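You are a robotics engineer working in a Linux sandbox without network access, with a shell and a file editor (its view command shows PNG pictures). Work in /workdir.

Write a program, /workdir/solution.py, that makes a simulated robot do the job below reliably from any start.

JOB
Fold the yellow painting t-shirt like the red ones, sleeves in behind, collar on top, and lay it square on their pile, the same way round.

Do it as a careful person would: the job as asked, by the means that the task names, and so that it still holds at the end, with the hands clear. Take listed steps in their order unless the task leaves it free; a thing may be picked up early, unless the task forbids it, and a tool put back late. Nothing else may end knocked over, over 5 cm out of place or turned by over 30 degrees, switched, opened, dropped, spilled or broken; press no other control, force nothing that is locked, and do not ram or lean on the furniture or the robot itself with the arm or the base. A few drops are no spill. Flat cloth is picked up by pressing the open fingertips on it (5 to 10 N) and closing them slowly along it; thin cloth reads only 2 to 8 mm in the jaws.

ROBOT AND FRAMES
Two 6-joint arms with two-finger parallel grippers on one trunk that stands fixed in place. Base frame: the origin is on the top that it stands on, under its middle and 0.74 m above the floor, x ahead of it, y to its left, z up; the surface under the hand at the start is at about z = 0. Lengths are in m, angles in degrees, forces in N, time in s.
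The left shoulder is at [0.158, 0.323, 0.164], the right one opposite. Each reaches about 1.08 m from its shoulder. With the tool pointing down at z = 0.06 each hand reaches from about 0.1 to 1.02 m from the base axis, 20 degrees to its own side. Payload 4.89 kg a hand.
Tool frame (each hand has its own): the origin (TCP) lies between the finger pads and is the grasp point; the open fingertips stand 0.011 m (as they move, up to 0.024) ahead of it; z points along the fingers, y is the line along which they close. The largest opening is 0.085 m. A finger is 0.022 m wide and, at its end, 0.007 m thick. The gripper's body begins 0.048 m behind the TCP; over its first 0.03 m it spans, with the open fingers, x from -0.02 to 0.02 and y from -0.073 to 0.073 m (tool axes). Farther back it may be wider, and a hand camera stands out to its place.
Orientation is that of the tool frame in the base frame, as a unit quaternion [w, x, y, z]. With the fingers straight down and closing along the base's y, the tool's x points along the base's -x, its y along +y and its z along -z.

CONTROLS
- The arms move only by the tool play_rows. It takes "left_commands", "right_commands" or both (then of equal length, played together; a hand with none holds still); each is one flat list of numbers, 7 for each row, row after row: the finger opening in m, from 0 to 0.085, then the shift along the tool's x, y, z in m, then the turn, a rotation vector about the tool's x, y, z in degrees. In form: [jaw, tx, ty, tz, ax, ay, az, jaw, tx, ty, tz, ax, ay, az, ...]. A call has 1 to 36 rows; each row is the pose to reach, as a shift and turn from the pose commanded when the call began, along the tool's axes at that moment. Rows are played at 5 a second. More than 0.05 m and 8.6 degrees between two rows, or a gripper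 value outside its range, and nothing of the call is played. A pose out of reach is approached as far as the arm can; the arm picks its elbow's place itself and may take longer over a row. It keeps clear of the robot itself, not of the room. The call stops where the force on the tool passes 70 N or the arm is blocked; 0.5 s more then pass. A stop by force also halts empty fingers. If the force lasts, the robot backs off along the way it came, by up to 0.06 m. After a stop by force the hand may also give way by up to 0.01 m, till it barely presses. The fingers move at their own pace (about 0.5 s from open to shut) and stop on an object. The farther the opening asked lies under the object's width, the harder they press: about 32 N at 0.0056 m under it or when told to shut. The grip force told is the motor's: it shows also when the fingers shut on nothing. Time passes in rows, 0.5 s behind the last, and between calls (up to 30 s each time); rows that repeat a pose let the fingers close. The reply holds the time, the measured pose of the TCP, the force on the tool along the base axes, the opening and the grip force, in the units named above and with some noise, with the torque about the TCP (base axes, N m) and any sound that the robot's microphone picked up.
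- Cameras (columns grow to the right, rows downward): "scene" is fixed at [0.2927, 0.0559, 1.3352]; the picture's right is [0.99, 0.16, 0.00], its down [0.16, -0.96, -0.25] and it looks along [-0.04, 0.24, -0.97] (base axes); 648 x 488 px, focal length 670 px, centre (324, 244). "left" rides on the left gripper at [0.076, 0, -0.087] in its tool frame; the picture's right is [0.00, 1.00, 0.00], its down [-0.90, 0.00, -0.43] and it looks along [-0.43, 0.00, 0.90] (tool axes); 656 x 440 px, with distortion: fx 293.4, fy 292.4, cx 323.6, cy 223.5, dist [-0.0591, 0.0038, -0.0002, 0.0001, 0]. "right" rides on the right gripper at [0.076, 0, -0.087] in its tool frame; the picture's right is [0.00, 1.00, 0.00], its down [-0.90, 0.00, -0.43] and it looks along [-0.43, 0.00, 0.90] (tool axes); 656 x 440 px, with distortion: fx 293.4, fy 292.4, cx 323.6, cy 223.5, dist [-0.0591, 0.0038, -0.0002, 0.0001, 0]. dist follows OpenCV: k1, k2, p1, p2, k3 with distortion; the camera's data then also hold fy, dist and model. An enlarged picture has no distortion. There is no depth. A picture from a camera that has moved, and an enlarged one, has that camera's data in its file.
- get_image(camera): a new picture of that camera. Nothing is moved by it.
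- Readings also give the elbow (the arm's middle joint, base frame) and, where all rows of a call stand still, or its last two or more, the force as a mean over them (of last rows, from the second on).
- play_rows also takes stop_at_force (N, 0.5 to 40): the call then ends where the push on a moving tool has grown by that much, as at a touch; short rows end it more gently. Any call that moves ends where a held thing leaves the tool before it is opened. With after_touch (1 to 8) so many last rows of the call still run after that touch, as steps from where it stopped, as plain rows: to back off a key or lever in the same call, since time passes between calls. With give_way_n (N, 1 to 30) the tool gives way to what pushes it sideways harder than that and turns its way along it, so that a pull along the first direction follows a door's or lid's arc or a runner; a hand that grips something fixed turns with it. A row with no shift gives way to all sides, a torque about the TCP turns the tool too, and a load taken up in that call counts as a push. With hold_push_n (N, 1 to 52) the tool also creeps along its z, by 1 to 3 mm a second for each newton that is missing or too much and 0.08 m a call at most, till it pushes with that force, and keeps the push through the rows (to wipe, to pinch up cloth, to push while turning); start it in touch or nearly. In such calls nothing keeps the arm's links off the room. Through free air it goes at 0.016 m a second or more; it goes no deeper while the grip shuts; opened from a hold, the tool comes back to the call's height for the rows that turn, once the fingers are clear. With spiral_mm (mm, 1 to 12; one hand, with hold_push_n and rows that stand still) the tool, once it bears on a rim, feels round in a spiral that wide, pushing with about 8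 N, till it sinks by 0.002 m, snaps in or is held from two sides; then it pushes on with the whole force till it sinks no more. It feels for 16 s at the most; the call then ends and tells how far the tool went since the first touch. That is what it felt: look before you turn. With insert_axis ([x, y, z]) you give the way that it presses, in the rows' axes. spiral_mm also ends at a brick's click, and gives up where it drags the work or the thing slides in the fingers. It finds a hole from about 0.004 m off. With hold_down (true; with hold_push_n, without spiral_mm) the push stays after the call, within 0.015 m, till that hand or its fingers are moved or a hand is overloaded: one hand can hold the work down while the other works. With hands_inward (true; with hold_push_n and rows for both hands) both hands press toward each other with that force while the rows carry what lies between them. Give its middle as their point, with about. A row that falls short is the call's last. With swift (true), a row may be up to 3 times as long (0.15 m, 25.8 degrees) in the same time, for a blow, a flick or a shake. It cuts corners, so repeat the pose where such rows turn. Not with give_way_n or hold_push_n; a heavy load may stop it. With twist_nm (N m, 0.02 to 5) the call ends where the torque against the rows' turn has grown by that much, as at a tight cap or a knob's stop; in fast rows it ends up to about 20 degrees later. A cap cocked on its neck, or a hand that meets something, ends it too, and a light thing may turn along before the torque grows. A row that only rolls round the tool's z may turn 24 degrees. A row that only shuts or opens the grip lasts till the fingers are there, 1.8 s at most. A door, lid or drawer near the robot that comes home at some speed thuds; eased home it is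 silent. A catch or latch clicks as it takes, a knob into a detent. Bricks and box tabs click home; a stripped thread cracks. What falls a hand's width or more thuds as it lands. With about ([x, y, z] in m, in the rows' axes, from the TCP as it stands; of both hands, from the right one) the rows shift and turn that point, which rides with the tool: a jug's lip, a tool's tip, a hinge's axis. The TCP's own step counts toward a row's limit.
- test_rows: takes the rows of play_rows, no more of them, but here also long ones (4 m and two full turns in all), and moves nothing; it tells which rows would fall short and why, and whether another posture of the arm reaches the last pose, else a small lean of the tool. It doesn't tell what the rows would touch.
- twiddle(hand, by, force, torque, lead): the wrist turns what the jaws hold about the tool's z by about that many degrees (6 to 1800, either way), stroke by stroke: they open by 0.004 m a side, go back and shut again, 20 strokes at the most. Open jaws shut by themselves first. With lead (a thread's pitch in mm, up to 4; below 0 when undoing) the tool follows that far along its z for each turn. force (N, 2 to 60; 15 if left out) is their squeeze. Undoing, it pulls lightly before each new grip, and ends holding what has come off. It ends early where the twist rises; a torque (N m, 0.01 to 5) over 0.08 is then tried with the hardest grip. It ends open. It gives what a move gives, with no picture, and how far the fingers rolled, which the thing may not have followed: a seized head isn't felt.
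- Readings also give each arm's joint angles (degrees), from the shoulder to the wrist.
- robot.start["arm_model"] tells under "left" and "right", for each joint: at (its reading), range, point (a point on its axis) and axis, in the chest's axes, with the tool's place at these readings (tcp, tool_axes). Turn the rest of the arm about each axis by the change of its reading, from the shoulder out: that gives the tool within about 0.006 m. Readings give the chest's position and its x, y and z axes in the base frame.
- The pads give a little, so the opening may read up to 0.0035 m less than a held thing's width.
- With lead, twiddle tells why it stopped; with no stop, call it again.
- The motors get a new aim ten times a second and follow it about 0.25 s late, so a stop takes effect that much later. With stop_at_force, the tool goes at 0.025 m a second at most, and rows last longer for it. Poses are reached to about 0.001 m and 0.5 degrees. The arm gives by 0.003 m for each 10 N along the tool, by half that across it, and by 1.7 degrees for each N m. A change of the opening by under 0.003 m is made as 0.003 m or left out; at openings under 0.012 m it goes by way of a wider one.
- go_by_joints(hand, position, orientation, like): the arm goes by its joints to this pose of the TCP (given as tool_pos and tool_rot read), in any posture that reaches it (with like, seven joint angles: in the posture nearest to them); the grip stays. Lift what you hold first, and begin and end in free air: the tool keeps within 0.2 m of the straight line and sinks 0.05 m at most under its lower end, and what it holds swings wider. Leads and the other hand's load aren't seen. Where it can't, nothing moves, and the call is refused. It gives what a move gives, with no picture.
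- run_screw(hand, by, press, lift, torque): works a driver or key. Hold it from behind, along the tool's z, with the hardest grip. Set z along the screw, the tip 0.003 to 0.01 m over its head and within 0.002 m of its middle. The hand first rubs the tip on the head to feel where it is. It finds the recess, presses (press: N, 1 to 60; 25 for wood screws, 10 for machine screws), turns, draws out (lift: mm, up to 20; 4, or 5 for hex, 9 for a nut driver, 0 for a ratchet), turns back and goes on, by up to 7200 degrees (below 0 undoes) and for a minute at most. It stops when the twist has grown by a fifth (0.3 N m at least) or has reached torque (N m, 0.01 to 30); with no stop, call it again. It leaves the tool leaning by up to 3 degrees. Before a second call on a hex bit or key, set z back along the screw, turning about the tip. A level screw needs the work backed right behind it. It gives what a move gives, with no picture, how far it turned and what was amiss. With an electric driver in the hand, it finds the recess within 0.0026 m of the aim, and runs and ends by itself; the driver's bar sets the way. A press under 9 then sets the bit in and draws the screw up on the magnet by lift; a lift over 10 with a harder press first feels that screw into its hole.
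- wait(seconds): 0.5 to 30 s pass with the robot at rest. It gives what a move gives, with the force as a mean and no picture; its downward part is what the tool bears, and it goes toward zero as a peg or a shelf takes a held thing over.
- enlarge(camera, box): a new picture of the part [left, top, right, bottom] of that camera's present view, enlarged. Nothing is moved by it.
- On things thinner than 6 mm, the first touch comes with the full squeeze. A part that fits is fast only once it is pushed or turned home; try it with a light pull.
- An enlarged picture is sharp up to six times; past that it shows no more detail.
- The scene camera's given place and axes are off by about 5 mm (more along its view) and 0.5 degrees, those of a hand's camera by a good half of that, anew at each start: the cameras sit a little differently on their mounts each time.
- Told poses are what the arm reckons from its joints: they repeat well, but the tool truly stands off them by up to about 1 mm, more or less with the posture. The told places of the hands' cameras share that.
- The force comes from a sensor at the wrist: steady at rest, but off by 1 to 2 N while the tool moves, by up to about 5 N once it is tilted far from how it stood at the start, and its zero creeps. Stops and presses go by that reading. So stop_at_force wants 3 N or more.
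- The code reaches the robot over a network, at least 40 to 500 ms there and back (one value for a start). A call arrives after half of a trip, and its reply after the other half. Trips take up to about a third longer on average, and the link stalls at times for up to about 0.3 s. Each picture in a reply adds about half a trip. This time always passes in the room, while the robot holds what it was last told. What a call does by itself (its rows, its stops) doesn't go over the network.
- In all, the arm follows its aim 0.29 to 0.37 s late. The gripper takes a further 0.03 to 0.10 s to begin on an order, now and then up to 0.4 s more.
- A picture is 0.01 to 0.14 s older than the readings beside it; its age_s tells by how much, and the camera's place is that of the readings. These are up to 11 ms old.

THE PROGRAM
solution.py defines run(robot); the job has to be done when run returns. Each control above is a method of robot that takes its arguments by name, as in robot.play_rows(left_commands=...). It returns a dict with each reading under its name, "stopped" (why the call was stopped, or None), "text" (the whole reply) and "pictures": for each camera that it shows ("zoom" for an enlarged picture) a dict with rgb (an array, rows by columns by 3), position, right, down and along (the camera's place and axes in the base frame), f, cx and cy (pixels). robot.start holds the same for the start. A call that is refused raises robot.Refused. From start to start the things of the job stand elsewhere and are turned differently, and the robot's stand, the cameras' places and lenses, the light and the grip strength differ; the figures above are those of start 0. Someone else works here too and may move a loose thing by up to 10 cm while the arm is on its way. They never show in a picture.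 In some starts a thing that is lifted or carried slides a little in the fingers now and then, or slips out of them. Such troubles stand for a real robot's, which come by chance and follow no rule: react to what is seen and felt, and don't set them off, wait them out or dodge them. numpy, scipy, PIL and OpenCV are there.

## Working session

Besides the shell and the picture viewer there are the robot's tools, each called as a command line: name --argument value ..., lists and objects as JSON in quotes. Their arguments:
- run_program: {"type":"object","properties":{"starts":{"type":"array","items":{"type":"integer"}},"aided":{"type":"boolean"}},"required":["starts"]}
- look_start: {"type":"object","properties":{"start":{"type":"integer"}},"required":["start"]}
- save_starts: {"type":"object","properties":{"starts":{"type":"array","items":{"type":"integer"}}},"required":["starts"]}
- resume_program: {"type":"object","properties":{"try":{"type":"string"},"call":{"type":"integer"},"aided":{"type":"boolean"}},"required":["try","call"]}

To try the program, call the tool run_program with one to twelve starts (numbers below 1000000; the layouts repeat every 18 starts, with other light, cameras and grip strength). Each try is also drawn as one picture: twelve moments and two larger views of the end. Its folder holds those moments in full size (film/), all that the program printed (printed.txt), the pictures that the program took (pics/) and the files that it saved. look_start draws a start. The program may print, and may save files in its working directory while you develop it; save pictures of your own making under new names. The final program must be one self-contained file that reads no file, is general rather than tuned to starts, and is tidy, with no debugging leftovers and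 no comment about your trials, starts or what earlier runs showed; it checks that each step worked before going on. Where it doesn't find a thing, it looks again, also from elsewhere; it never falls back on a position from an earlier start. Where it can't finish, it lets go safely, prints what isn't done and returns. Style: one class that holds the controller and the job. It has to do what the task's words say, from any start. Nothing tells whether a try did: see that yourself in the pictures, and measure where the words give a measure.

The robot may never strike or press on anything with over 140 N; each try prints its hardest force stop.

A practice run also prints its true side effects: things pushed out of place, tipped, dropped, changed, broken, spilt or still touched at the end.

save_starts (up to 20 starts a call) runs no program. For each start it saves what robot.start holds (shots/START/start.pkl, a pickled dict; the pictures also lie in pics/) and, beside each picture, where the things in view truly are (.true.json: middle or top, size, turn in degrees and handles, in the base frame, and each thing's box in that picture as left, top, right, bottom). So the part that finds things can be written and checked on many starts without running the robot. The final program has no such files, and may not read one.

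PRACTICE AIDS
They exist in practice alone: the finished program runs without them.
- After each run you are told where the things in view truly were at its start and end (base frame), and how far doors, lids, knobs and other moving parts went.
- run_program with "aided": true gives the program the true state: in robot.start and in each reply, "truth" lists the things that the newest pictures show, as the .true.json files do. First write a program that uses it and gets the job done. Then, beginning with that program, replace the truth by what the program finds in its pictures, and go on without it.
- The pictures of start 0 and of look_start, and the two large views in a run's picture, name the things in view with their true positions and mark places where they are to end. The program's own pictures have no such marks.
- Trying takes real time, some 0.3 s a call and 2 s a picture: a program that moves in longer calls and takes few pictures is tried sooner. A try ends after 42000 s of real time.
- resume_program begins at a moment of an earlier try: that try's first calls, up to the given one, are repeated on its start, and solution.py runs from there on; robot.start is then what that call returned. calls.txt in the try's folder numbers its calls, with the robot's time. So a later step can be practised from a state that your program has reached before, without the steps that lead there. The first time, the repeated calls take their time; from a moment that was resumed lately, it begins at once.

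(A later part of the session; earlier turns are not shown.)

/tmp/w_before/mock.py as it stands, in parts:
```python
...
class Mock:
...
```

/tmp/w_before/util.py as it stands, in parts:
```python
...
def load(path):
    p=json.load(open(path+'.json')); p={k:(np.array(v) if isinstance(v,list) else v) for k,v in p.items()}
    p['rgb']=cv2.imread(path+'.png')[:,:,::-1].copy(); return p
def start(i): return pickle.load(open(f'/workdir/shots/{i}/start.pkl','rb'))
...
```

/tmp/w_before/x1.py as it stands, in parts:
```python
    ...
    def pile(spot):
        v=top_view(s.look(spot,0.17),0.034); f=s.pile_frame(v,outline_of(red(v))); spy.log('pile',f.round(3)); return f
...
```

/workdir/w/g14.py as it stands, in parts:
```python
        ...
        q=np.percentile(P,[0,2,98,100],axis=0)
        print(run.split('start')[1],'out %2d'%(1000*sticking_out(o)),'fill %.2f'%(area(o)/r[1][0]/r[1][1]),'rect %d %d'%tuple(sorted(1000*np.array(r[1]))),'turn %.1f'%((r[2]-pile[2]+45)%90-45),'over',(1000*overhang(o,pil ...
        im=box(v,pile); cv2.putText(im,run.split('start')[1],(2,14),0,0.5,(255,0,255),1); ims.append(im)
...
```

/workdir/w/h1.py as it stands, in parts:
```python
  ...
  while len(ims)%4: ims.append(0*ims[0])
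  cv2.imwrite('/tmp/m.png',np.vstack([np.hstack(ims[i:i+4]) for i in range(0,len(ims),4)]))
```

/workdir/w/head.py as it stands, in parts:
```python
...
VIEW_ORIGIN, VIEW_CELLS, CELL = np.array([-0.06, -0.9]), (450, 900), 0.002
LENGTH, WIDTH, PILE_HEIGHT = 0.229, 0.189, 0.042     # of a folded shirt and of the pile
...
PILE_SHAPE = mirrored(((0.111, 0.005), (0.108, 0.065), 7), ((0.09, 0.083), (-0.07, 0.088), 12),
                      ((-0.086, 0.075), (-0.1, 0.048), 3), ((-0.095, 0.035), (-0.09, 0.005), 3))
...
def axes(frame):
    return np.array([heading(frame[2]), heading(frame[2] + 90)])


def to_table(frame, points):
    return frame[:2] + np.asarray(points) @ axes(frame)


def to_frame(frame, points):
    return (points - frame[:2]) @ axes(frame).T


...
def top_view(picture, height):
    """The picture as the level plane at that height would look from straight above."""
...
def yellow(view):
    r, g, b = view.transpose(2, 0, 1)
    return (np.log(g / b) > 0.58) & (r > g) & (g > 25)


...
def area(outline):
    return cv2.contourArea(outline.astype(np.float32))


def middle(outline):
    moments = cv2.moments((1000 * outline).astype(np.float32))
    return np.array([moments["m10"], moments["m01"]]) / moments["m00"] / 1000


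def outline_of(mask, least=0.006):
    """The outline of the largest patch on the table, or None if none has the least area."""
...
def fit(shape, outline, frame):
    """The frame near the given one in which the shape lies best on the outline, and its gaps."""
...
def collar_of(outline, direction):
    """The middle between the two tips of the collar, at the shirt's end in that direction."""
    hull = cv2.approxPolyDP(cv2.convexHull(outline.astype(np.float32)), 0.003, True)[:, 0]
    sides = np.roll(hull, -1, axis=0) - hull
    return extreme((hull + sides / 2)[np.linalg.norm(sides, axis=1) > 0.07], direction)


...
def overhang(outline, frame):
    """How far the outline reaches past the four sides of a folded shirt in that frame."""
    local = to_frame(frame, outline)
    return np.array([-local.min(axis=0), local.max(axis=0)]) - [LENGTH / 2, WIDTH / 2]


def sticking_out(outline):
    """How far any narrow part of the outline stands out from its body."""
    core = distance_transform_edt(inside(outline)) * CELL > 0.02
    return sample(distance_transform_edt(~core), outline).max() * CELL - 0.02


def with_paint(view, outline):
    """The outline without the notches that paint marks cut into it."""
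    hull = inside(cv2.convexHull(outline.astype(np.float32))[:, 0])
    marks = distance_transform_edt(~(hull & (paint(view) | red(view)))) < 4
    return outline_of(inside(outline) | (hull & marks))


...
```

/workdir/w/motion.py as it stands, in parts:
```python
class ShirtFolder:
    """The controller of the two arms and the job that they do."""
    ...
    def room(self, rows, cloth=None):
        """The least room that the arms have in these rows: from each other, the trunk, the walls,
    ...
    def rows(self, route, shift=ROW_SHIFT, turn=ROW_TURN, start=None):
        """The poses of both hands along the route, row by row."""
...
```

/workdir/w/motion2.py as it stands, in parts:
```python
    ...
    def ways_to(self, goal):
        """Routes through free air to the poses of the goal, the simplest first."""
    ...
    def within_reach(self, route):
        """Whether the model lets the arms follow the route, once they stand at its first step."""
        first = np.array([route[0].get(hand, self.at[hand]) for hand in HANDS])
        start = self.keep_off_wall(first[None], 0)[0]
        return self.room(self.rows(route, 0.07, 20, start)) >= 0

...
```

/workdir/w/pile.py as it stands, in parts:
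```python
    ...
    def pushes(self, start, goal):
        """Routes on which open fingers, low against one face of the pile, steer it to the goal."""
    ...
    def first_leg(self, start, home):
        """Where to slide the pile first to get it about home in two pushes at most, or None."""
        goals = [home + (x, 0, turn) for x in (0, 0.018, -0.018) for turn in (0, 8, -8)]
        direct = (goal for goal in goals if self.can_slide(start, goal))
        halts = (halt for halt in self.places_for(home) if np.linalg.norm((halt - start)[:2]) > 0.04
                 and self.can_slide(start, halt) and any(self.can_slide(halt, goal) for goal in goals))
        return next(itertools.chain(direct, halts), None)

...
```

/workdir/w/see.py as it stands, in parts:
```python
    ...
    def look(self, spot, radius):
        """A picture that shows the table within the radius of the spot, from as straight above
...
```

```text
truly, at the start (base frame, m): painting t-shirt middle [0.182, 0.187, 0.026], its own corners (two of the hem, then the upper outer ends) [[0.165, 0.195, 0.001], [0.192, 0.134, 0.001], [0.21, 0.096, 0.005], [0.124, 0.267, 0.001]], the middle of its top edge [0.17, 0.072, 0.001], 24% lying open; teal box left front ear middle [0.42, 0.672, 0.002], turned to -0.0 degrees (shut 90.0, open 0.0); teal box left side middle [0.332, 0.672, 0.002], turned to 0.0 degrees (shut 90.0, open 0.0); teal box inner wall middle [0.467, 0.795, 0.002], turned to 0.0 degrees (shut 90.0, open 0.0); teal box wall top middle [0.443, 0.795, 0.002], turned to -0.0 degrees (shut 90.0, open 0.0); teal box front wall middle [0.418, 0.795, 0.002], turned to -0.0 degrees (shut 90.0, open 0.0); folded red t-shirt middle [0.313, 0.511, 0.031], turned 66.0 degrees; folded red t-shirt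 middle [0.303, 0.506, 0.01], turned 63.0 degrees; teal box middle [0.332, 0.795, 0.002], turned 90.0 degrees; teal box left back ear middle [0.247, 0.672, 0.002], turned to 0.0 degrees (shut 90.0, open 0.0); teal box back wall middle [0.246, 0.795, 0.002], turned to -0.0 degrees (shut 90.0, open 0.0); teal box right front ear middle [0.42, 0.918, 0.002], turned to -0.0 degrees (shut 90.0, open 0.0); teal box right side middle [0.332, 0.918, 0.002], turned to 0.0 degrees (shut 90.0, open 0.0); teal box left lid wing middle [0.163, 0.682, 0.002], turned to 0.0 degrees (shut 90.0, open 0.0); teal box lid middle [0.166, 0.795, 0.002], turned to -0.0 degrees (shut 90.0, open 0.0); teal box right back ear middle [0.247, 0.918, 0.002], turned to 0.0 degrees (shut 90.0, open 0.0)
truly, at the end (base frame, m): painting t-shirt middle [0.313, 0.515, 0.056], its own corners (two of the hem, then the upper outer ends) [[0.211, 0.515, 0.049], [0.265, 0.589, 0.062], [0.253, 0.542, 0.069], [0.296, 0.567, 0.056]], the middle of its top edge [0.217, 0.553, 0.043], 27% lying open; folded red t-shirt middle [0.313, 0.511, 0.031], turned 66.0 degrees; folded red t-shirt middle [0.304, 0.506, 0.01], turned 63.0 degrees; teal box left front ear middle [0.42, 0.672, 0.002], turned to -0.0 degrees (shut 90.0, open 0.0); teal box left side middle [0.332, 0.672, 0.002], turned to 0.0 degrees (shut 90.0, open 0.0); teal box left back ear middle [0.247, 0.672, 0.002], turned to 0.0 degrees (shut 90.0, open 0.0); teal box left lid wing middle [0.163, 0.682, 0.002], turned to 0.0 degrees (shut 90.0, open 0.0); teal box front wall middle [0.418, 0.795, 0.002], turned to -0.0 degrees (shut 90.0, open 0.0); teal box wall top middle [0.443, 0.795, 0.002], turned to -0.0 degrees (shut 90.0, open 0.0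); teal box inner wall middle [0.467, 0.795, 0.002], turned to 0.0 degrees (shut 90.0, open 0.0); teal box middle [0.332, 0.795, 0.002], turned 90.0 degrees
truly, parts that move: teal box left front ear turns from 90 (shut) to 0 (open) degrees: -0 at the start, -0 to -0 on the way, -0 at the end; teal box left side turns from 90 (shut) to 0 (open) degrees: 0 at the start, 0 to 0 on the way, 0 at the end; teal box inner wall turns from 90 (shut) to 0 (open) degrees: 0 at the start, 0 to 0 on the way, 0 at the end; teal box wall top turns from 90 (shut) to 0 (open) degrees: -0 at the start, -0 to -0 on the way, -0 at the end; teal box front wall turns from 90 (shut) to 0 (open) degrees: -0 at the start, -0 to -0 on the way, -0 at the end; teal box left back ear turns from 90 (shut) to 0 (open) degrees: 0 at the start, 0 to 0 on the way, 0 at the end; teal box back wall turns from 90 (shut) to 0 (open) degrees: -0 at the start, -0 to -0 on the way, -0 at the end; teal box right front ear turns from 90 (shut) to 0 (open) degrees: -0 at the start, -0 to -0 on the way, -0 at the end

start 191: the program ran to its end; ended at 348 s after 146 calls; force stops 0; side effects: none; picture: runs/034_start191/film.png
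truly, at the start (base frame, m): painting t-shirt middle [0.286, -0.419, 0.026], its own corners (two of the hem, then the upper outer ends) [[0.304, -0.422, 0.001], [0.258, -0.373, 0.001], [0.229, -0.343, 0.005], [0.367, -0.476, 0.001]], the middle of its top edge [0.259, -0.307, 0.001], 24% lying open; folded red t-shirt middle [0.239, -0.676, 0.031], turned -62.0 degrees; folded red t-shirt middle [0.245, -0.671, 0.01], turned -64.0 degrees
truly, at the end (base frame, m): painting t-shirt middle [0.237, -0.671, 0.059], its own corners (two of the hem, then the upper outer ends) [[0.296, -0.589, 0.053], [0.326, -0.669, 0.055], [0.271, -0.698, 0.061], [0.273, -0.655, 0.051]], the middle of its top edge [0.336, -0.626, 0.047], 26% lying open; folded red t-shirt middle [0.239, -0.669, 0.031], turned -64.0 degrees; folded red t-shirt middle [0.243, -0.666, 0.01], turned -67.0 degrees
truly, parts that move: teal box left lid wing turns from 90 (shut) to 0 (open) degrees: 0 at the start, 0 to 0 on the way, 0 at the end; teal box left back ear turns from 90 (shut) to 0 (open) degrees: 0 at the start, 0 to 0 on the way, 0 at the end; teal box left side turns from 90 (shut) to 0 (open) degrees: 0 at the start, 0 to 0 on the way, 0 at the end; teal box lid flap turns from 90 (shut) to 0 (open) degrees: 0 at the start, 0 to 0 on the way, 0 at the end; teal box lid turns from 90 (shut) to 0 (open) degrees: -0 at the start, -0 to -0 on the way, -0 at the end; teal box left front ear turns from 90 (shut) to 0 (open) degrees: -0 at the start, -0 to -0 on the way, -0 at the end; teal box front wall turns from 90 (shut) to 0 (open) degrees: -0 at the start, -0 to -0 on the way, -0 at the end; teal box back wall turns from 90 (shut) to 0 (open) degrees: -0 at the start, -0 to -0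 on the way, -0 at the end

start 192: the program ran to its end; ended at 260 s after 119 calls; force stops 0; side effects: none; picture: runs/034_start192/film.png
truly, at the start (base frame, m): painting t-shirt middle [0.207, 0.162, 0.026], its own corners (two of the hem, then the upper outer ends) [[0.191, 0.171, 0.001], [0.216, 0.109, 0.001], [0.232, 0.07, 0.005], [0.153, 0.245, 0.001]], the middle of its top edge [0.19, 0.048, 0.001], 24% lying open; teal box left front ear middle [0.42, 0.622, 0.002], turned to -0.0 degrees (shut 90.0, open 0.0); teal box inner wall middle [0.467, 0.745, 0.002], turned to 0.0 degrees (shut 90.0, open 0.0); teal box wall top middle [0.443, 0.745, 0.002], turned to -0.0 degrees (shut 90.0, open 0.0); teal box front wall middle [0.418, 0.745, 0.002], turned to -0.0 degrees (shut 90.0, open 0.0); teal box left side middle [0.332, 0.622, 0.002], turned to 0.0 degrees (shut 90.0, open 0.0); folded red t-shirt middle [0.33, 0.444, 0.031], turned 74.0 degrees; teal box middle [0.332, 0.745, 0.002], turned 90.0 degrees; folded red t-shirt middle [0.321, 0.443, 0.01], turned 72.0 degrees; teal box right front ear middle [0.42, 0.868, 0.002], turned to -0.0 degrees (shut 90.0, open 0.0); teal box right side middle [0.332, 0.868, 0.002], turned to 0.0 degrees (shut 90.0, open 0.0)
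truly, at the end (base frame, m): painting t-shirt middle [0.327, 0.445, 0.055], its own corners (two of the hem, then the upper outer ends) [[0.208, 0.4, 0.045], [0.256, 0.511, 0.05], [0.256, 0.421, 0.064], [0.298, 0.498, 0.057]], the middle of its top edge [0.22, 0.477, 0.041], 27% lying open; folded red t-shirt middle [0.33, 0.444, 0.031], turned 74.0 degrees; folded red t-shirt middle [0.321, 0.443, 0.01], turned 72.0 degrees; teal box left front ear middle [0.42, 0.622, 0.002], turned to -0.0 degrees (shut 90.0, open 0.0); teal box left side middle [0.332, 0.622, 0.002], turned to 0.0 degrees (shut 90.0, open 0.0); teal box left back ear middle [0.247, 0.622, 0.002], turned to 0.0 degrees (shut 90.0, open 0.0); teal box front wall middle [0.418, 0.745, 0.002], turned to -0.0 degrees (shut 90.0, open 0.0); teal box wall top middle [0.443, 0.745, 0.002], turned to -0.0 degrees (shut 90.0, open 0.0); teal box inner wall middle [0.467, 0.745, 0.002], turned to 0.0 degrees (shut 90.0, open 0.0); teal box left lid wing middle [0.163, 0.632, 0.002], turned to 0.0 degrees (shut 90.0, open 0.0); teal box middle [0.332, 0.745, 0.002], turned 90.0 degrees; teal box back wall middle [0.246, 0.745, 0.002], turned to -0.0 degrees (shut 90.0, open 0.0)
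truly, parts that move: teal box left front ear turns from 90 (shut) to 0 (open) degrees: -0 at the start, -0 to -0 on the way, -0 at the end; teal box inner wall turns from 90 (shut) to 0 (open) degrees: 0 at the start, 0 to 0 on the way, 0 at the end; teal box wall top turns from 90 (shut) to 0 (open) degrees: -0 at the start, -0 to -0 on the way, -0 at the end; teal box front wall turns from 90 (shut) to 0 (open) degrees: -0 at the start, -0 to -0 on the way, -0 at the end; teal box left side turns from 90 (shut) to 0 (open) degrees: 0 at the start, 0 to 0 on the way, 0 at the end; teal box right front ear turns from 90 (shut) to 0 (open) degrees: -0 at the start, -0 to -0 on the way, -0 at the end; teal box right side turns from 90 (shut) to 0 (open) degrees: 0 at the start, 0 to 0 on the way, 0 at the end; teal box left back ear turns from 90 (shut) to 0 (open) degrees: 0 at the start, 0 to 0 on the way, 0 at the end

start 194: the program ran to its end; ended at 236 s after 117 calls; force stops 0; side effects: none; picture: runs/034_start194/film.png
truly, at the start (base frame, m): painting t-shirt middle [0.158, 0.15, 0.026], its own corners (two of the hem, then the upper outer ends) [[0.139, 0.151, 0.001], [0.189, 0.107, 0.001], [0.222, 0.079, 0.005], [0.072, 0.199, 0.001]], the middle of its top edge [0.195, 0.041, 0.001], 24% lying open; folded red t-shirt middle [0.324, 0.462, 0.031], turned 117.0 degrees; folded red t-shirt middle [0.317, 0.457, 0.01], turned 114.0 degrees; teal box left front ear middle [0.42, 0.622, 0.002], turned to -0.0 degrees (shut 90.0, open 0.0); teal box left side middle [0.332, 0.622, 0.002], turned to 0.0 degrees (shut 90.0, open 0.0); teal box left back ear middle [0.247, 0.622, 0.002], turned to 0.0 degrees (shut 90.0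, open 0.0); teal box wall top middle [0.443, 0.745, 0.002], turned to -0.0 degrees (shut 90.0, open 0.0); teal box front wall middle [0.418, 0.745, 0.002], turned to -0.0 degrees (shut 90.0, open 0.0); teal box inner wall middle [0.467, 0.745, 0.002], turned to 0.0 degrees (shut 90.0, open 0.0); teal box middle [0.332, 0.745, 0.002], turned 90.0 degrees; teal box left lid wing middle [0.163, 0.632, 0.002], turned to 0.0 degrees (shut 90.0, open 0.0); teal box back wall middle [0.246, 0.745, 0.002], turned to -0.0 degrees (shut 90.0, open 0.0)
truly, at the end (base frame, m): painting t-shirt middle [0.328, 0.471, 0.056], its own corners (two of the hem, then the upper outer ends) [[0.288, 0.41, 0.051], [0.238, 0.523, 0.051], [0.271, 0.416, 0.052], [0.295, 0.471, 0.047]], the middle of its top edge [0.217, 0.414, 0.041], 31% lying open; folded red t-shirt middle [0.324, 0.462, 0.031], turned 117.0 degrees; folded red t-shirt middle [0.317, 0.457, 0.01], turned 114.0 degrees; teal box left front ear middle [0.42, 0.622, 0.002], turned to -0.0 degrees (shut 90.0, open 0.0); teal box left side middle [0.332, 0.622, 0.002], turned to 0.0 degrees (shut 90.0, open 0.0); teal box left back ear middle [0.247, 0.622, 0.002], turned to 0.0 degrees (shut 90.0, open 0.0); teal box front wall middle [0.418, 0.745, 0.002], turned to -0.0 degrees (shut 90.0, open 0.0); teal box wall top middle [0.443, 0.745, 0.002], turned to -0.0 degrees (shut 90.0, open 0.0); teal box inner wall middle [0.467, 0.745, 0.002], turned to 0.0 degrees (shut 90.0, open 0.0); teal box left lid wing middle [0.163, 0.632, 0.002], turned to 0.0 degrees (shut 90.0, open 0.0); teal box middle [0.332, 0.745, 0.002], turned 90.0 degrees; teal box back wall middle [0.246, 0.745, 0.002], turned to -0.0 degrees (shut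 90.0, open 0.0)
truly, parts that move: teal box left front ear turns from 90 (shut) to 0 (open) degrees: -0 at the start, -0 to -0 on the way, -0 at the end; teal box left side turns from 90 (shut) to 0 (open) degrees: 0 at the start, 0 to 0 on the way, 0 at the end; teal box left back ear turns from 90 (shut) to 0 (open) degrees: 0 at the start, 0 to 0 on the way, 0 at the end; teal box wall top turns from 90 (shut) to 0 (open) degrees: -0 at the start, -0 to -0 on the way, -0 at the end; teal box front wall turns from 90 (shut) to 0 (open) degrees: -0 at the start, -0 to -0 on the way, -0 at the end; teal box inner wall turns from 90 (shut) to 0 (open) degrees: 0 at the start, 0 to 0 on the way, 0 at the end; teal box left lid wing turns from 90 (shut) to 0 (open) degrees: 0 at the start, 0 to 0 on the way, 0 at the end; teal box back wall turns from 90 (shut) to 0 (open) degrees: -0 at the start, -0 to -0 on the way, -0 at the end

start 195: the program ran to its end; ended at 320 s after 171 calls; force stops 0; side effects: none; picture: runs/034_start195/film.png
truly, at the start (base frame, m): painting t-shirt middle [0.316, 0.325, 0.026], its own corners (two of the hem, then the upper outer ends) [[0.299, 0.332, 0.001], [0.331, 0.274, 0.001], [0.352, 0.237, 0.005], [0.252, 0.4, 0.001]], the middle of its top edge [0.314, 0.21, 0.001], 24% lying open; folded red t-shirt middle [0.369, 0.607, 0.031], turned 123.0 degrees; folded red t-shirt middle [0.364, 0.601, 0.01], turned 121.0 degrees; teal box left front ear middle [0.47, 0.772, 0.002], turned to -0.0 degrees (shut 90.0, open 0.0); teal box left side middle [0.382, 0.772, 0.002], turned to 0.0 degrees (shut 90.0, open 0.0); teal box left back ear middle [0.297, 0.772, 0.002], turned to 0.0 degrees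 (shut 90.0, open 0.0)
truly, at the end (base frame, m): painting t-shirt middle [0.369, 0.615, 0.057], its own corners (two of the hem, then the upper outer ends) [[0.323, 0.537, 0.044], [0.288, 0.619, 0.052], [0.358, 0.538, 0.063], [0.323, 0.646, 0.063]], the middle of its top edge [0.272, 0.55, 0.031], 27% lying open; folded red t-shirt middle [0.373, 0.614, 0.031], turned 123.0 degrees; folded red t-shirt middle [0.369, 0.612, 0.01], turned 121.0 degrees; teal box left side middle [0.382, 0.772, 0.002], turned to 0.0 degrees (shut 90.0, open 0.0); teal box left front ear middle [0.47, 0.772, 0.002], turned to -0.0 degrees (shut 90.0, open 0.0); teal box left back ear middle [0.297, 0.772, 0.002], turned to 0.0 degrees (shut 90.0, open 0.0)
truly, parts that move: teal box left front ear turns from 90 (shut) to 0 (open) degrees: -0 at the start, -0 to -0 on the way, -0 at the end; teal box left side turns from 90 (shut) to 0 (open) degrees: 0 at the start, 0 to 0 on the way, 0 at the end; teal box left back ear turns from 90 (shut) to 0 (open) degrees: 0 at the start, 0 to 0 on the way, 0 at the end; teal box left lid wing turns from 90 (shut) to 0 (open) degrees: 0 at the start, 0 to 0 on the way, 0 at the end; teal box front wall turns from 90 (shut) to 0 (open) degrees: -0 at the start, -0 to -0 on the way, -0 at the end; teal box wall top turns from 90 (shut) to 0 (open) degrees: -0 at the start, -0 to -0 on the way, -0 at the end; teal box inner wall turns from 90 (shut) to 0 (open) degrees: 0 at the start, 0 to 0 on the way, 0 at the end; teal box back wall turns from 90 (shut) to 0 (open) degrees: -0 at the start, -0 to -0 on the way, -0 at the end

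start 197: the program ran to its end; ended at 234 s after 120 calls; force stops 0; side effects: none; picture: runs/034_start197/film.png
truly, at the start (base frame, m): painting t-shirt middle [0.183, 0.163, 0.026], its own corners (two of the hem, then the upper outer ends) [[0.169, 0.176, 0.001], [0.178, 0.109, 0.001], [0.184, 0.068, 0.005], [0.15, 0.256, 0.001]], the middle of its top edge [0.139, 0.056, 0.001], 24% lying open; teal box left front ear middle [0.42, 0.622, 0.002], turned to -0.0 degrees (shut 90.0, open 0.0); folded red t-shirt middle [0.352, 0.467, 0.031], turned 93.0 degrees; teal box left side middle [0.332, 0.622, 0.002], turned to 0.0 degrees (shut 90.0, open 0.0); folded red t-shirt middle [0.34, 0.461, 0.01], turned 91.0 degrees; teal box front wall middle [0.418, 0.745, 0.002], turned to -0.0 degrees (shut 90.0, open 0.0); teal box wall top middle [0.443, 0.745, 0.002], turned to -0.0 degrees (shut 90.0, open 0.0); teal box left back ear middle [0.247, 0.622, 0.002], turned to 0.0 degrees (shut 90.0, open 0.0); teal box middle [0.332, 0.745, 0.002], turned 90.0 degrees; teal box inner wall middle [0.467, 0.745, 0.002], turned to 0.0 degrees (shut 90.0, open 0.0); teal box back wall middle [0.246, 0.745, 0.002], turned to -0.0 degrees (shut 90.0, open 0.0); teal box left lid wing middle [0.163, 0.632, 0.002], turned to 0.0 degrees (shut 90.0, open 0.0); teal box right front ear middle [0.42, 0.868, 0.002], turned to -0.0 degrees (shut 90.0, open 0.0); teal box lid middle [0.166, 0.745, 0.002], turned to -0.0 degrees (shut 90.0, open 0.0); teal box right side middle [0.332, 0.868, 0.002], turned to 0.0 degrees (shut 90.0, open 0.0); teal box right back ear middle [0.247, 0.868, 0.002], turned to 0.0 degrees (shut 90.0, open 0.0)
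truly, at the end (base frame, m): painting t-shirt middle [0.35, 0.472, 0.056], its own corners (two of the hem, then the upper outer ends) [[0.276, 0.417, 0.051], [0.271, 0.5, 0.052], [0.274, 0.454, 0.06], [0.311, 0.528, 0.061]], the middle of its top edge [0.232, 0.471, 0.034], 27% lying open; folded red t-shirt middle [0.352, 0.467, 0.031], turned 93.0 degrees; folded red t-shirt middle [0.34, 0.461, 0.01], turned 91.0 degrees; teal box left front ear middle [0.42, 0.622, 0.002], turned to -0.0 degrees (shut 90.0, open 0.0); teal box left side middle [0.332, 0.622, 0.002], turned to 0.0 degrees (shut 90.0, open 0.0); teal box left back ear middle [0.247, 0.622, 0.002], turned to 0.0 degrees (shut 90.0, open 0.0); teal box front wall middle [0.418, 0.745, 0.002], turned to -0.0 degrees (shut 90.0, open 0.0); teal box wall top middle [0.443, 0.745, 0.002], turned to -0.0 degrees (shut 90.0, open 0.0); teal box inner wall middle [0.467, 0.745, 0.002], turned to 0.0 degrees (shut 90.0, open 0.0); teal box left lid wing middle [0.163, 0.632, 0.002], turned to 0.0 degrees (shut 90.0, open 0.0); teal box middle [0.332, 0.745, 0.002], turned 90.0 degrees; teal box back wall middle [0.246, 0.745, 0.002], turned to -0.0 degrees (shut 90.0, open 0.0)
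truly, parts that move: teal box left front ear turns from 90 (shut) to 0 (open) degrees: -0 at the start, -0 to -0 on the way, -0 at the end; teal box left side turns from 90 (shut) to 0 (open) degrees: 0 at the start, 0 to 0 on the way, 0 at the end; teal box front wall turns from 90 (shut) to 0 (open) degrees: -0 at the start, -0 to -0 on the way, -0 at the end; teal box wall top turns from 90 (shut) to 0 (open) degrees: -0 at the start, -0 to -0 on the way, -0 at the end; teal box left back ear turns from 90 (shut) to 0 (open) degrees: 0 at the start, 0 to 0 on the way, 0 at the end; teal box inner wall turns from 90 (shut) to 0 (open) degrees: 0 at the start, 0 to 0 on the way, 0 at the end; teal box back wall turns from 90 (shut) to 0 (open) degrees: -0 at the start, -0 to -0 on the way, -0 at the end; teal box left lid wing turns from 90 (shut) to 0 (open) degrees: 0 at the start, 0 to 0 on the way, 0 at the end
```

```bash
cd /workdir/runs/034_start183; uniq -c printed.txt; wc -l calls.txt; sed -n '100,160p' calls.txt | cut -c1-150; ls pics/*.png | wc -l
```

```text
      1 Starting over: the shirt does not lie square on the pile.
     47 Starting over: the arms find no way to slide the pile.
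      1 Not done: the yellow shirt does not lie folded on the pile.
      8 Starting over: the arms find no way to slide the pile.
      1 Not done: the pile is not back in its place.
601 calls.txt
100 201.3 s test_rows
101 201.5 s test_rows
102 201.7 s test_rows
103 207.7 s play_rows
104 207.9 s get_image
105 208.3 s test_rows
106 212.6 s play_rows
107 212.7 s get_image
108 213.9 s play_rows
109 216.4 s play_rows
110 218.7 s play_rows
111 222.1 s play_rows
112 224.3 s play_rows
113 224.6 s test_rows
114 228.4 s play_rows
115 228.6 s get_image
116 229.0 s test_rows
117 231.8 s play_rows
118 232.0 s get_image
119 242.2 s test_rows
120 245.6 s play_rows
121 246.9 s play_rows
122 251.3 s play_rows
123 252.8 s play_rows
124 252.9 s test_rows
125 257.2 s play_rows
126 257.4 s get_image
127 257.8 s test_rows
128 258.0 s test_rows
129 258.2 s test_rows
130 262.0 s play_rows
131 262.2 s get_image
132 263.4 s play_rows
133 265.9 s play_rows
134 268.1 s play_rows
135 273.6 s play_rows
136 273.8 s get_image
137 274.1 s get_image
138 278.2 s play_rows
139 281.1 s play_rows
140 281.3 s test_rows
141 286.4 s play_rows
142 286.6 s get_image
143 288.9 s play_rows
144 289.1 s test_rows
145 290.4 s play_rows
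146 290.6 s get_image
147 291.3 s test_rows
148 294.4 s play_rows
149 295.7 s play_rows
150 300.1 s play_rows
151 301.7 s play_rows
152 301.9 s test_rows
153 305.4 s play_rows
154 305.6 s get_image
155 308.2 s test_rows
156 312.1 s play_rows
157 313.3 s play_rows
158 317.8 s play_rows
159 319.2 s play_rows
160 319.4 s test_rows
86
```

View /workdir/runs/034_start183/film.png

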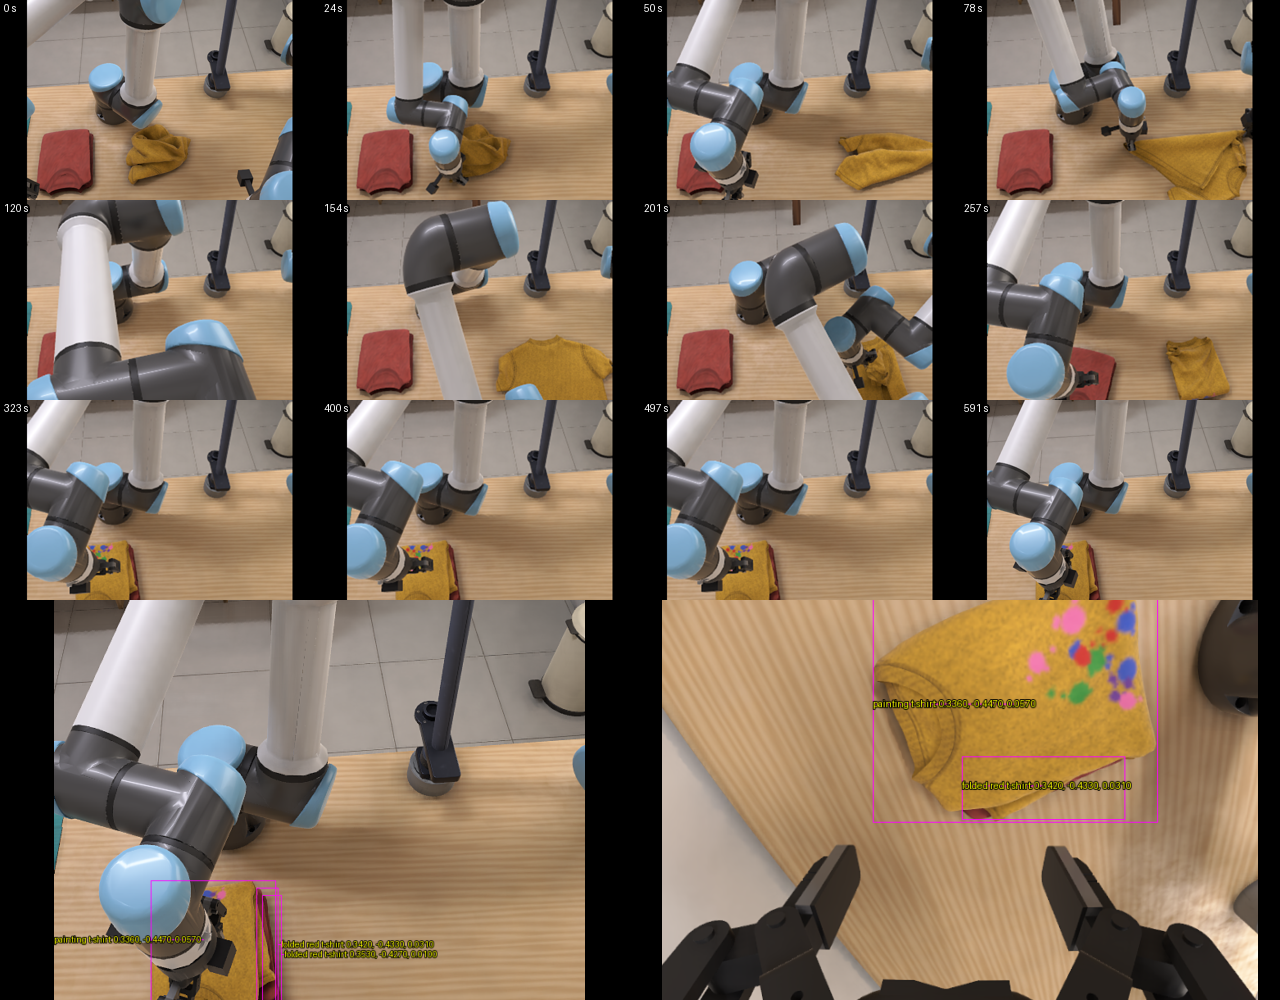

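```bash
cd /workdir/runs/034_start183; sed -n '160,185p' calls.txt | awk '{printf "%s:%s ",$1,$4}'; echo; ls pics/*.png | xargs -n1 basename | sed -n '20,36p' | tr '\n' ' '; cd /workdir/w; cat > t16.py <<'E'
from h1 import *
from mock import Mock
np.set_printoptions(suppress=True,precision=3,linewidth=200)
r='/workdir/runs/034_start183/pics/'; P=sorted(p[:-4] for p in glob.glob(r+'*.png'))
s=ShirtFolder(Mock(3,[])); home=np.array([0.268,-0.588,182]); pile=np.array([0.44,-0.39,160])
for p in P[27:33]:
    v=top_view(load(p),0.054); o=outline_of(yellow(v))
    if o is None: continue
    o=with_paint(v,o); pile,g=fit(PILE_SHAPE,o,np.array([*middle(o),170])); print(p[-10:],pile,g.mean().round(4),s.first_leg(pile,home))
s.look(pile[:2],0.17); goal=s.first_leg(pile,home)
for route in s.pushes(pile,goal):
    print(s.within_reach(route),route[1],route[-3],[round(float(s.room(s.rows(w,0.07,20))),3) for w in s.ways_to(route[0])][:3])
E
echo; python3 t16.py | cut -c1-230
```

```text
160:test_rows 161:play_rows 162:get_image 163:test_rows 164:test_rows 165:test_rows 166:test_rows 167:play_rows 168:test_rows 169:play_rows 170:get_image 171:test_rows 172:test_rows 173:test_rows 174:test_rows 175:play_rows 176:test_rows 177:play_rows 178:get_image 179:test_rows 180:test_rows 181:test_rows 182:test_rows 183:play_rows 184:test_rows 185:play_rows 
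116_left.png 127_left.png 131_left.png 140_left.png 143_right.png 153_right.png 158_left.png 164_left.png 165_right.png 170_right.png 175_right.png 184_right.png 193_right.png 201_right.png 209_right.png 217_right.png 226_right.png 
/165_right [  0.542  -0.373 179.849] 0.0174 [  0.41   -0.588 158.   ]
/170_right [  0.363  -0.396 161.064] 0.0058 [  0.32   -0.548 182.   ]
/175_right [  0.361  -0.397 160.04 ] 0.0057 [  0.32   -0.548 182.   ]
/184_right [  0.311  -0.608 163.919] 0.0057 [  0.35   -0.428 182.   ]
/193_right [  0.345  -0.447 180.623] 0.0058 [  0.286  -0.588 174.   ]
/201_right [  0.346  -0.447 180.733] 0.0057 [  0.286  -0.588 174.   ]
False {1: array([ 0.359, -0.322,  0.   , 90.733, -0.282, 21.998,  0.085])} {1: array([ 0.311, -0.495, -0.004, 84.   ,  2.3  , 21.879,  0.085])} [0.11, 0.11, 0.11]
False {1: array([ 0.359, -0.322,  0.   , 90.733, -0.282, 21.998,  0.085])} {1: array([ 0.311, -0.495, -0.004, 84.   ,  2.3  , 21.879,  0.085])} [0.11, 0.11, 0.11]
False {1: array([ 0.359, -0.322,  0.   , 90.733, -0.282, 21.998,  0.085])} {1: array([ 0.311, -0.495, -0.004, 84.   ,  2.3  , 21.879,  0.085])} [0.094, 0.094, 0.094]
False {1: array([  0.359,  -0.322,   0.   , -89.267,  -0.282,  21.998,   0.085])} {1: array([  0.311,  -0.495,  -0.004, -96.   ,   2.3  ,  21.879,   0.085])} [0.11, 0.11, 0.11]
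False {1: array([  0.359,  -0.322,   0.   , -89.267,  -0.282,  21.998,   0.085])} {1: array([  0.311,  -0.495,  -0.004, -96.   ,   2.3  ,  21.879,   0.085])} [0.11, 0.11, 0.11]
False {1: array([  0.359,  -0.322,   0.   , -89.267,  -0.282,  21.998,   0.085])} {1: array([  0.311,  -0.495,  -0.004, -96.   ,   2.3  ,  21.879,   0.085])} [0.094, 0.094, 0.094]
True {0: array([ 0.359, -0.322,  0.   , 90.733, -0.282, 21.998,  0.085])} {0: array([ 0.311, -0.495, -0.004, 84.   ,  2.3  , 21.879,  0.085])} [0.031, 0.031, 0.031]
False {0: array([ 0.359, -0.322,  0.   , 90.733, -0.282, 21.998,  0.085])} {0: array([ 0.311, -0.495, -0.004, 84.   ,  2.3  , 21.879,  0.085])} [0.047, 0.047, 0.047]
False {0: array([ 0.359, -0.322,  0.   , 90.733, -0.282, 21.998,  0.085])} {0: array([ 0.311, -0.495, -0.004, 84.   ,  2.3  , 21.879,  0.085])} [0.04, 0.04, 0.04]
True {0: array([  0.359,  -0.322,   0.   , -89.267,  -0.282,  21.998,   0.085])} {0: array([  0.311,  -0.495,  -0.004, -96.   ,   2.3  ,  21.879,   0.085])} [0.054, 0.054, 0.054]
False {0: array([  0.359,  -0.322,   0.   , -89.267,  -0.282,  21.998,   0.085])} {0: array([  0.311,  -0.495,  -0.004, -96.   ,   2.3  ,  21.879,   0.085])} [0.047, 0.047, 0.047]
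False {0: array([  0.359,  -0.322,   0.   , -89.267,  -0.282,  21.998,   0.085])} {0: array([  0.311,  -0.495,  -0.004, -96.   ,   2.3  ,  21.879,   0.085])} [0.04, 0.04, 0.04]
```

```bash
cd /workdir/w; cat > g15.py <<'E'
# final pictures against the true top red shirt:  g15.py run start:x,y,turn[:pic] ...
from h1 import *
def box(v,fr):
    a,b=np.meshgrid(np.arange(0.15,-0.15,-0.001),np.arange(0.135,-0.135,-0.001),indexing='ij'); P=(to_table(fr,np.dstack([a,b]))-VIEW_ORIGIN)/CELL
    im=np.clip(cv2.remap(v,P[...,1].astype(np.float32),P[...,0].astype(np.float32),cv2.INTER_CUBIC),0,255).astype(np.uint8)[:,:,::-1].copy()
    cv2.rectangle(im,(135-94,150-114),(135+94,150+114),(255,255,255),1); return im
ims=[]
for a in sys.argv[2:]:
    a=a.split(':'); pile=np.array(eval(a[1]),float)-[0,0,90]; P=sorted(glob.glob('/workdir/runs/%s_start%s/pics/%s*.png'%(sys.argv[1],a[0],''.join(a[2:]))))
    v=top_view(load(P[-1][:-4]),PILE_HEIGHT+0.012); o=with_paint(v,outline_of(yellow(v))); r=cv2.minAreaRect(o.astype(np.float32))
    print(a[0],*a[2:],'out %2d'%(1000*sticking_out(o)),'fill %.2f'%(area(o)/r[1][0]/r[1][1]),'rect %d %d'%tuple(sorted(1000*np.array(r[1]))),'turn %.1f'%((r[2]-pile[2]+45)%90-45),'over',(1000*overhang(o,pile).T.ravel()).round(),'collar %d'%(1000*to_frame(pile,collar_of(o,-axes(pile)[0]))[1]))
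    im=box(v,pile); cv2.putText(im,' '.join([a[0],*a[2:]]),(2,14),0,0.5,(255,0,255),1); ims.append(im)
C=7 if len(ims)>12 else 6
while len(ims)%C: ims.append(0*ims[0])
cv2.imwrite('/tmp/m.png',np.vstack([np.hstack(ims[i:i+C]) for i in range(0,len(ims),C)]))
E
ls ../runs/034_start186/pics/*.png | xargs -n1 basename | sed -n '20,42p' | tr '\n' ' '; echo
python3 g15.py 034 180:0.31,0.433,85 181:0.325,0.494,61 183:0.342,-0.433,-86 186:0.305,0.525,110 188:0.392,0.479,92 189:0.336,0.504,109 190:0.313,0.511,66 191:0.239,-0.669,-64 192:0.33,0.444,74 194:0.324,0.462,117 195:0.373,0.614,123 197:0.352,0.467,93
```

```text
116_left.png 125_left.png 129_left.png 138_left.png 142_left.png 148_left.png 149_right.png 154_left.png 159_left.png 168_left.png 171_left.png 175_left.png 178_left.png 181_left.png 191_left.png 194_left.png 197_left.png 214_left.png 217_left.png 229_left.png 233_left.png 248_left.png 251_left.png 
180 out  6 fill 0.87 rect 195 219 turn 1.6 over [ -7.   0. -10.  16.] collar 11
181 out  4 fill 0.88 rect 190 220 turn 2.4 over [ 15. -19.   4.  -2.] collar -6
183 out  6 fill 0.87 rect 193 230 turn -1.0 over [ 5. -2. -9. 13.] collar 41
186 out  4 fill 0.84 rect 202 229 turn 4.1 over [ 6. -3.  5.  9.] collar -4
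188 out  5 fill 0.88 rect 188 226 turn -0.5 over [-12.   9. -11.  13.] collar 5
189 out  4 fill 0.85 rect 201 229 turn -0.2 over [ 14. -13.  -3.  16.] collar 6
190 out  6 fill 0.89 rect 193 218 turn 0.5 over [-1. -9. -1.  5.] collar 1
191 out  7 fill 0.88 rect 180 222 turn -0.5 over [ 2. -9. -3. -4.] collar 4
192 out  5 fill 0.86 rect 197 223 turn 0.8 over [  8. -14.   7.   2.] collar 0
194 out  4 fill 0.88 rect 200 239 turn -1.9 over [ 9. -0. -6. 22.] collar 9
195 out  6 fill 0.89 rect 185 227 turn 1.3 over [ 13. -13. -10.   6.] collar 4
197 out  4 fill 0.89 rect 179 228 turn -4.2 over [ 12. -13.  -9.   3.] collar 11
```

View /tmp/m.png

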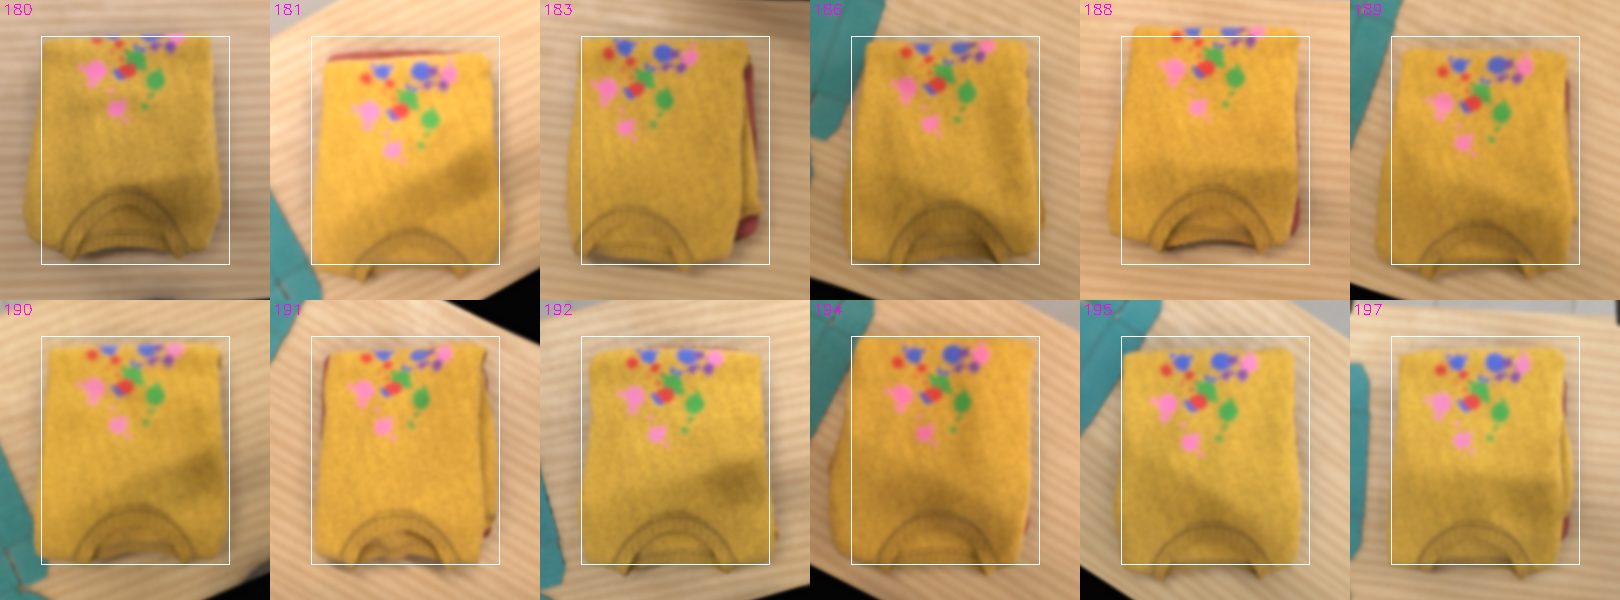

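```bash
cd /workdir/w; cat > sq2.py <<'E'
# sq2.py cols run:start[:from[:to]] : the high looks of a final run
from h1 import *
ims=[]; cols=int(sys.argv[1]); R=125
for a in sys.argv[2:]:
    a=a.split(':'); P=[p[:-4] for p in sorted(glob.glob('/workdir/runs/%s_start%s/pics/*t.png'%(a[0],a[1])))]
    lo,hi=int(a[2]) if len(a)>2 else 1,int(a[3]) if len(a)>3 else 9999
    for p in P:
        n=int(p.split('/')[-1].split('_')[0])
        if not lo<=n<=hi: continue
        pic=load(p)
        if pic['position'][2]<0.395: continue
        v=top_view(pic,0.006 if abs(pic['position'][1])<0.3 else 0.05); o=outline_of(yellow(v)); im=np.clip(v,0,255).astype(np.uint8)[:,:,::-1].copy(); px=lambda p:tuple(int(round(a)) for a in ((p-VIEW_ORIGIN)/CELL)[::-1])
        if o is None or abs(middle(o)[1]-pic['position'][1])>0.15: continue
        im=cv2.getRectSubPix(im,(2*R,2*R),px((o.min(0)+o.max(0))/2))[::-1,::-1].copy(); cv2.putText(im,'%s %d'%(a[1],n),(2,12),0,0.42,(255,0,255),1); ims.append(im)
    while len(ims)%cols: ims.append(0*ims[0])
im=np.vstack([np.hstack(ims[i:i+cols]) for i in range(0,len(ims),cols)]); s=min(1,1900/im.shape[1]); cv2.imwrite('/tmp/m.png',cv2.resize(im,None,fx=s,fy=s,interpolation=cv2.INTER_AREA))
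E
python3 sq2.py 7 034:183:60:170 034:186:60:260
```

```text
(no output)
```

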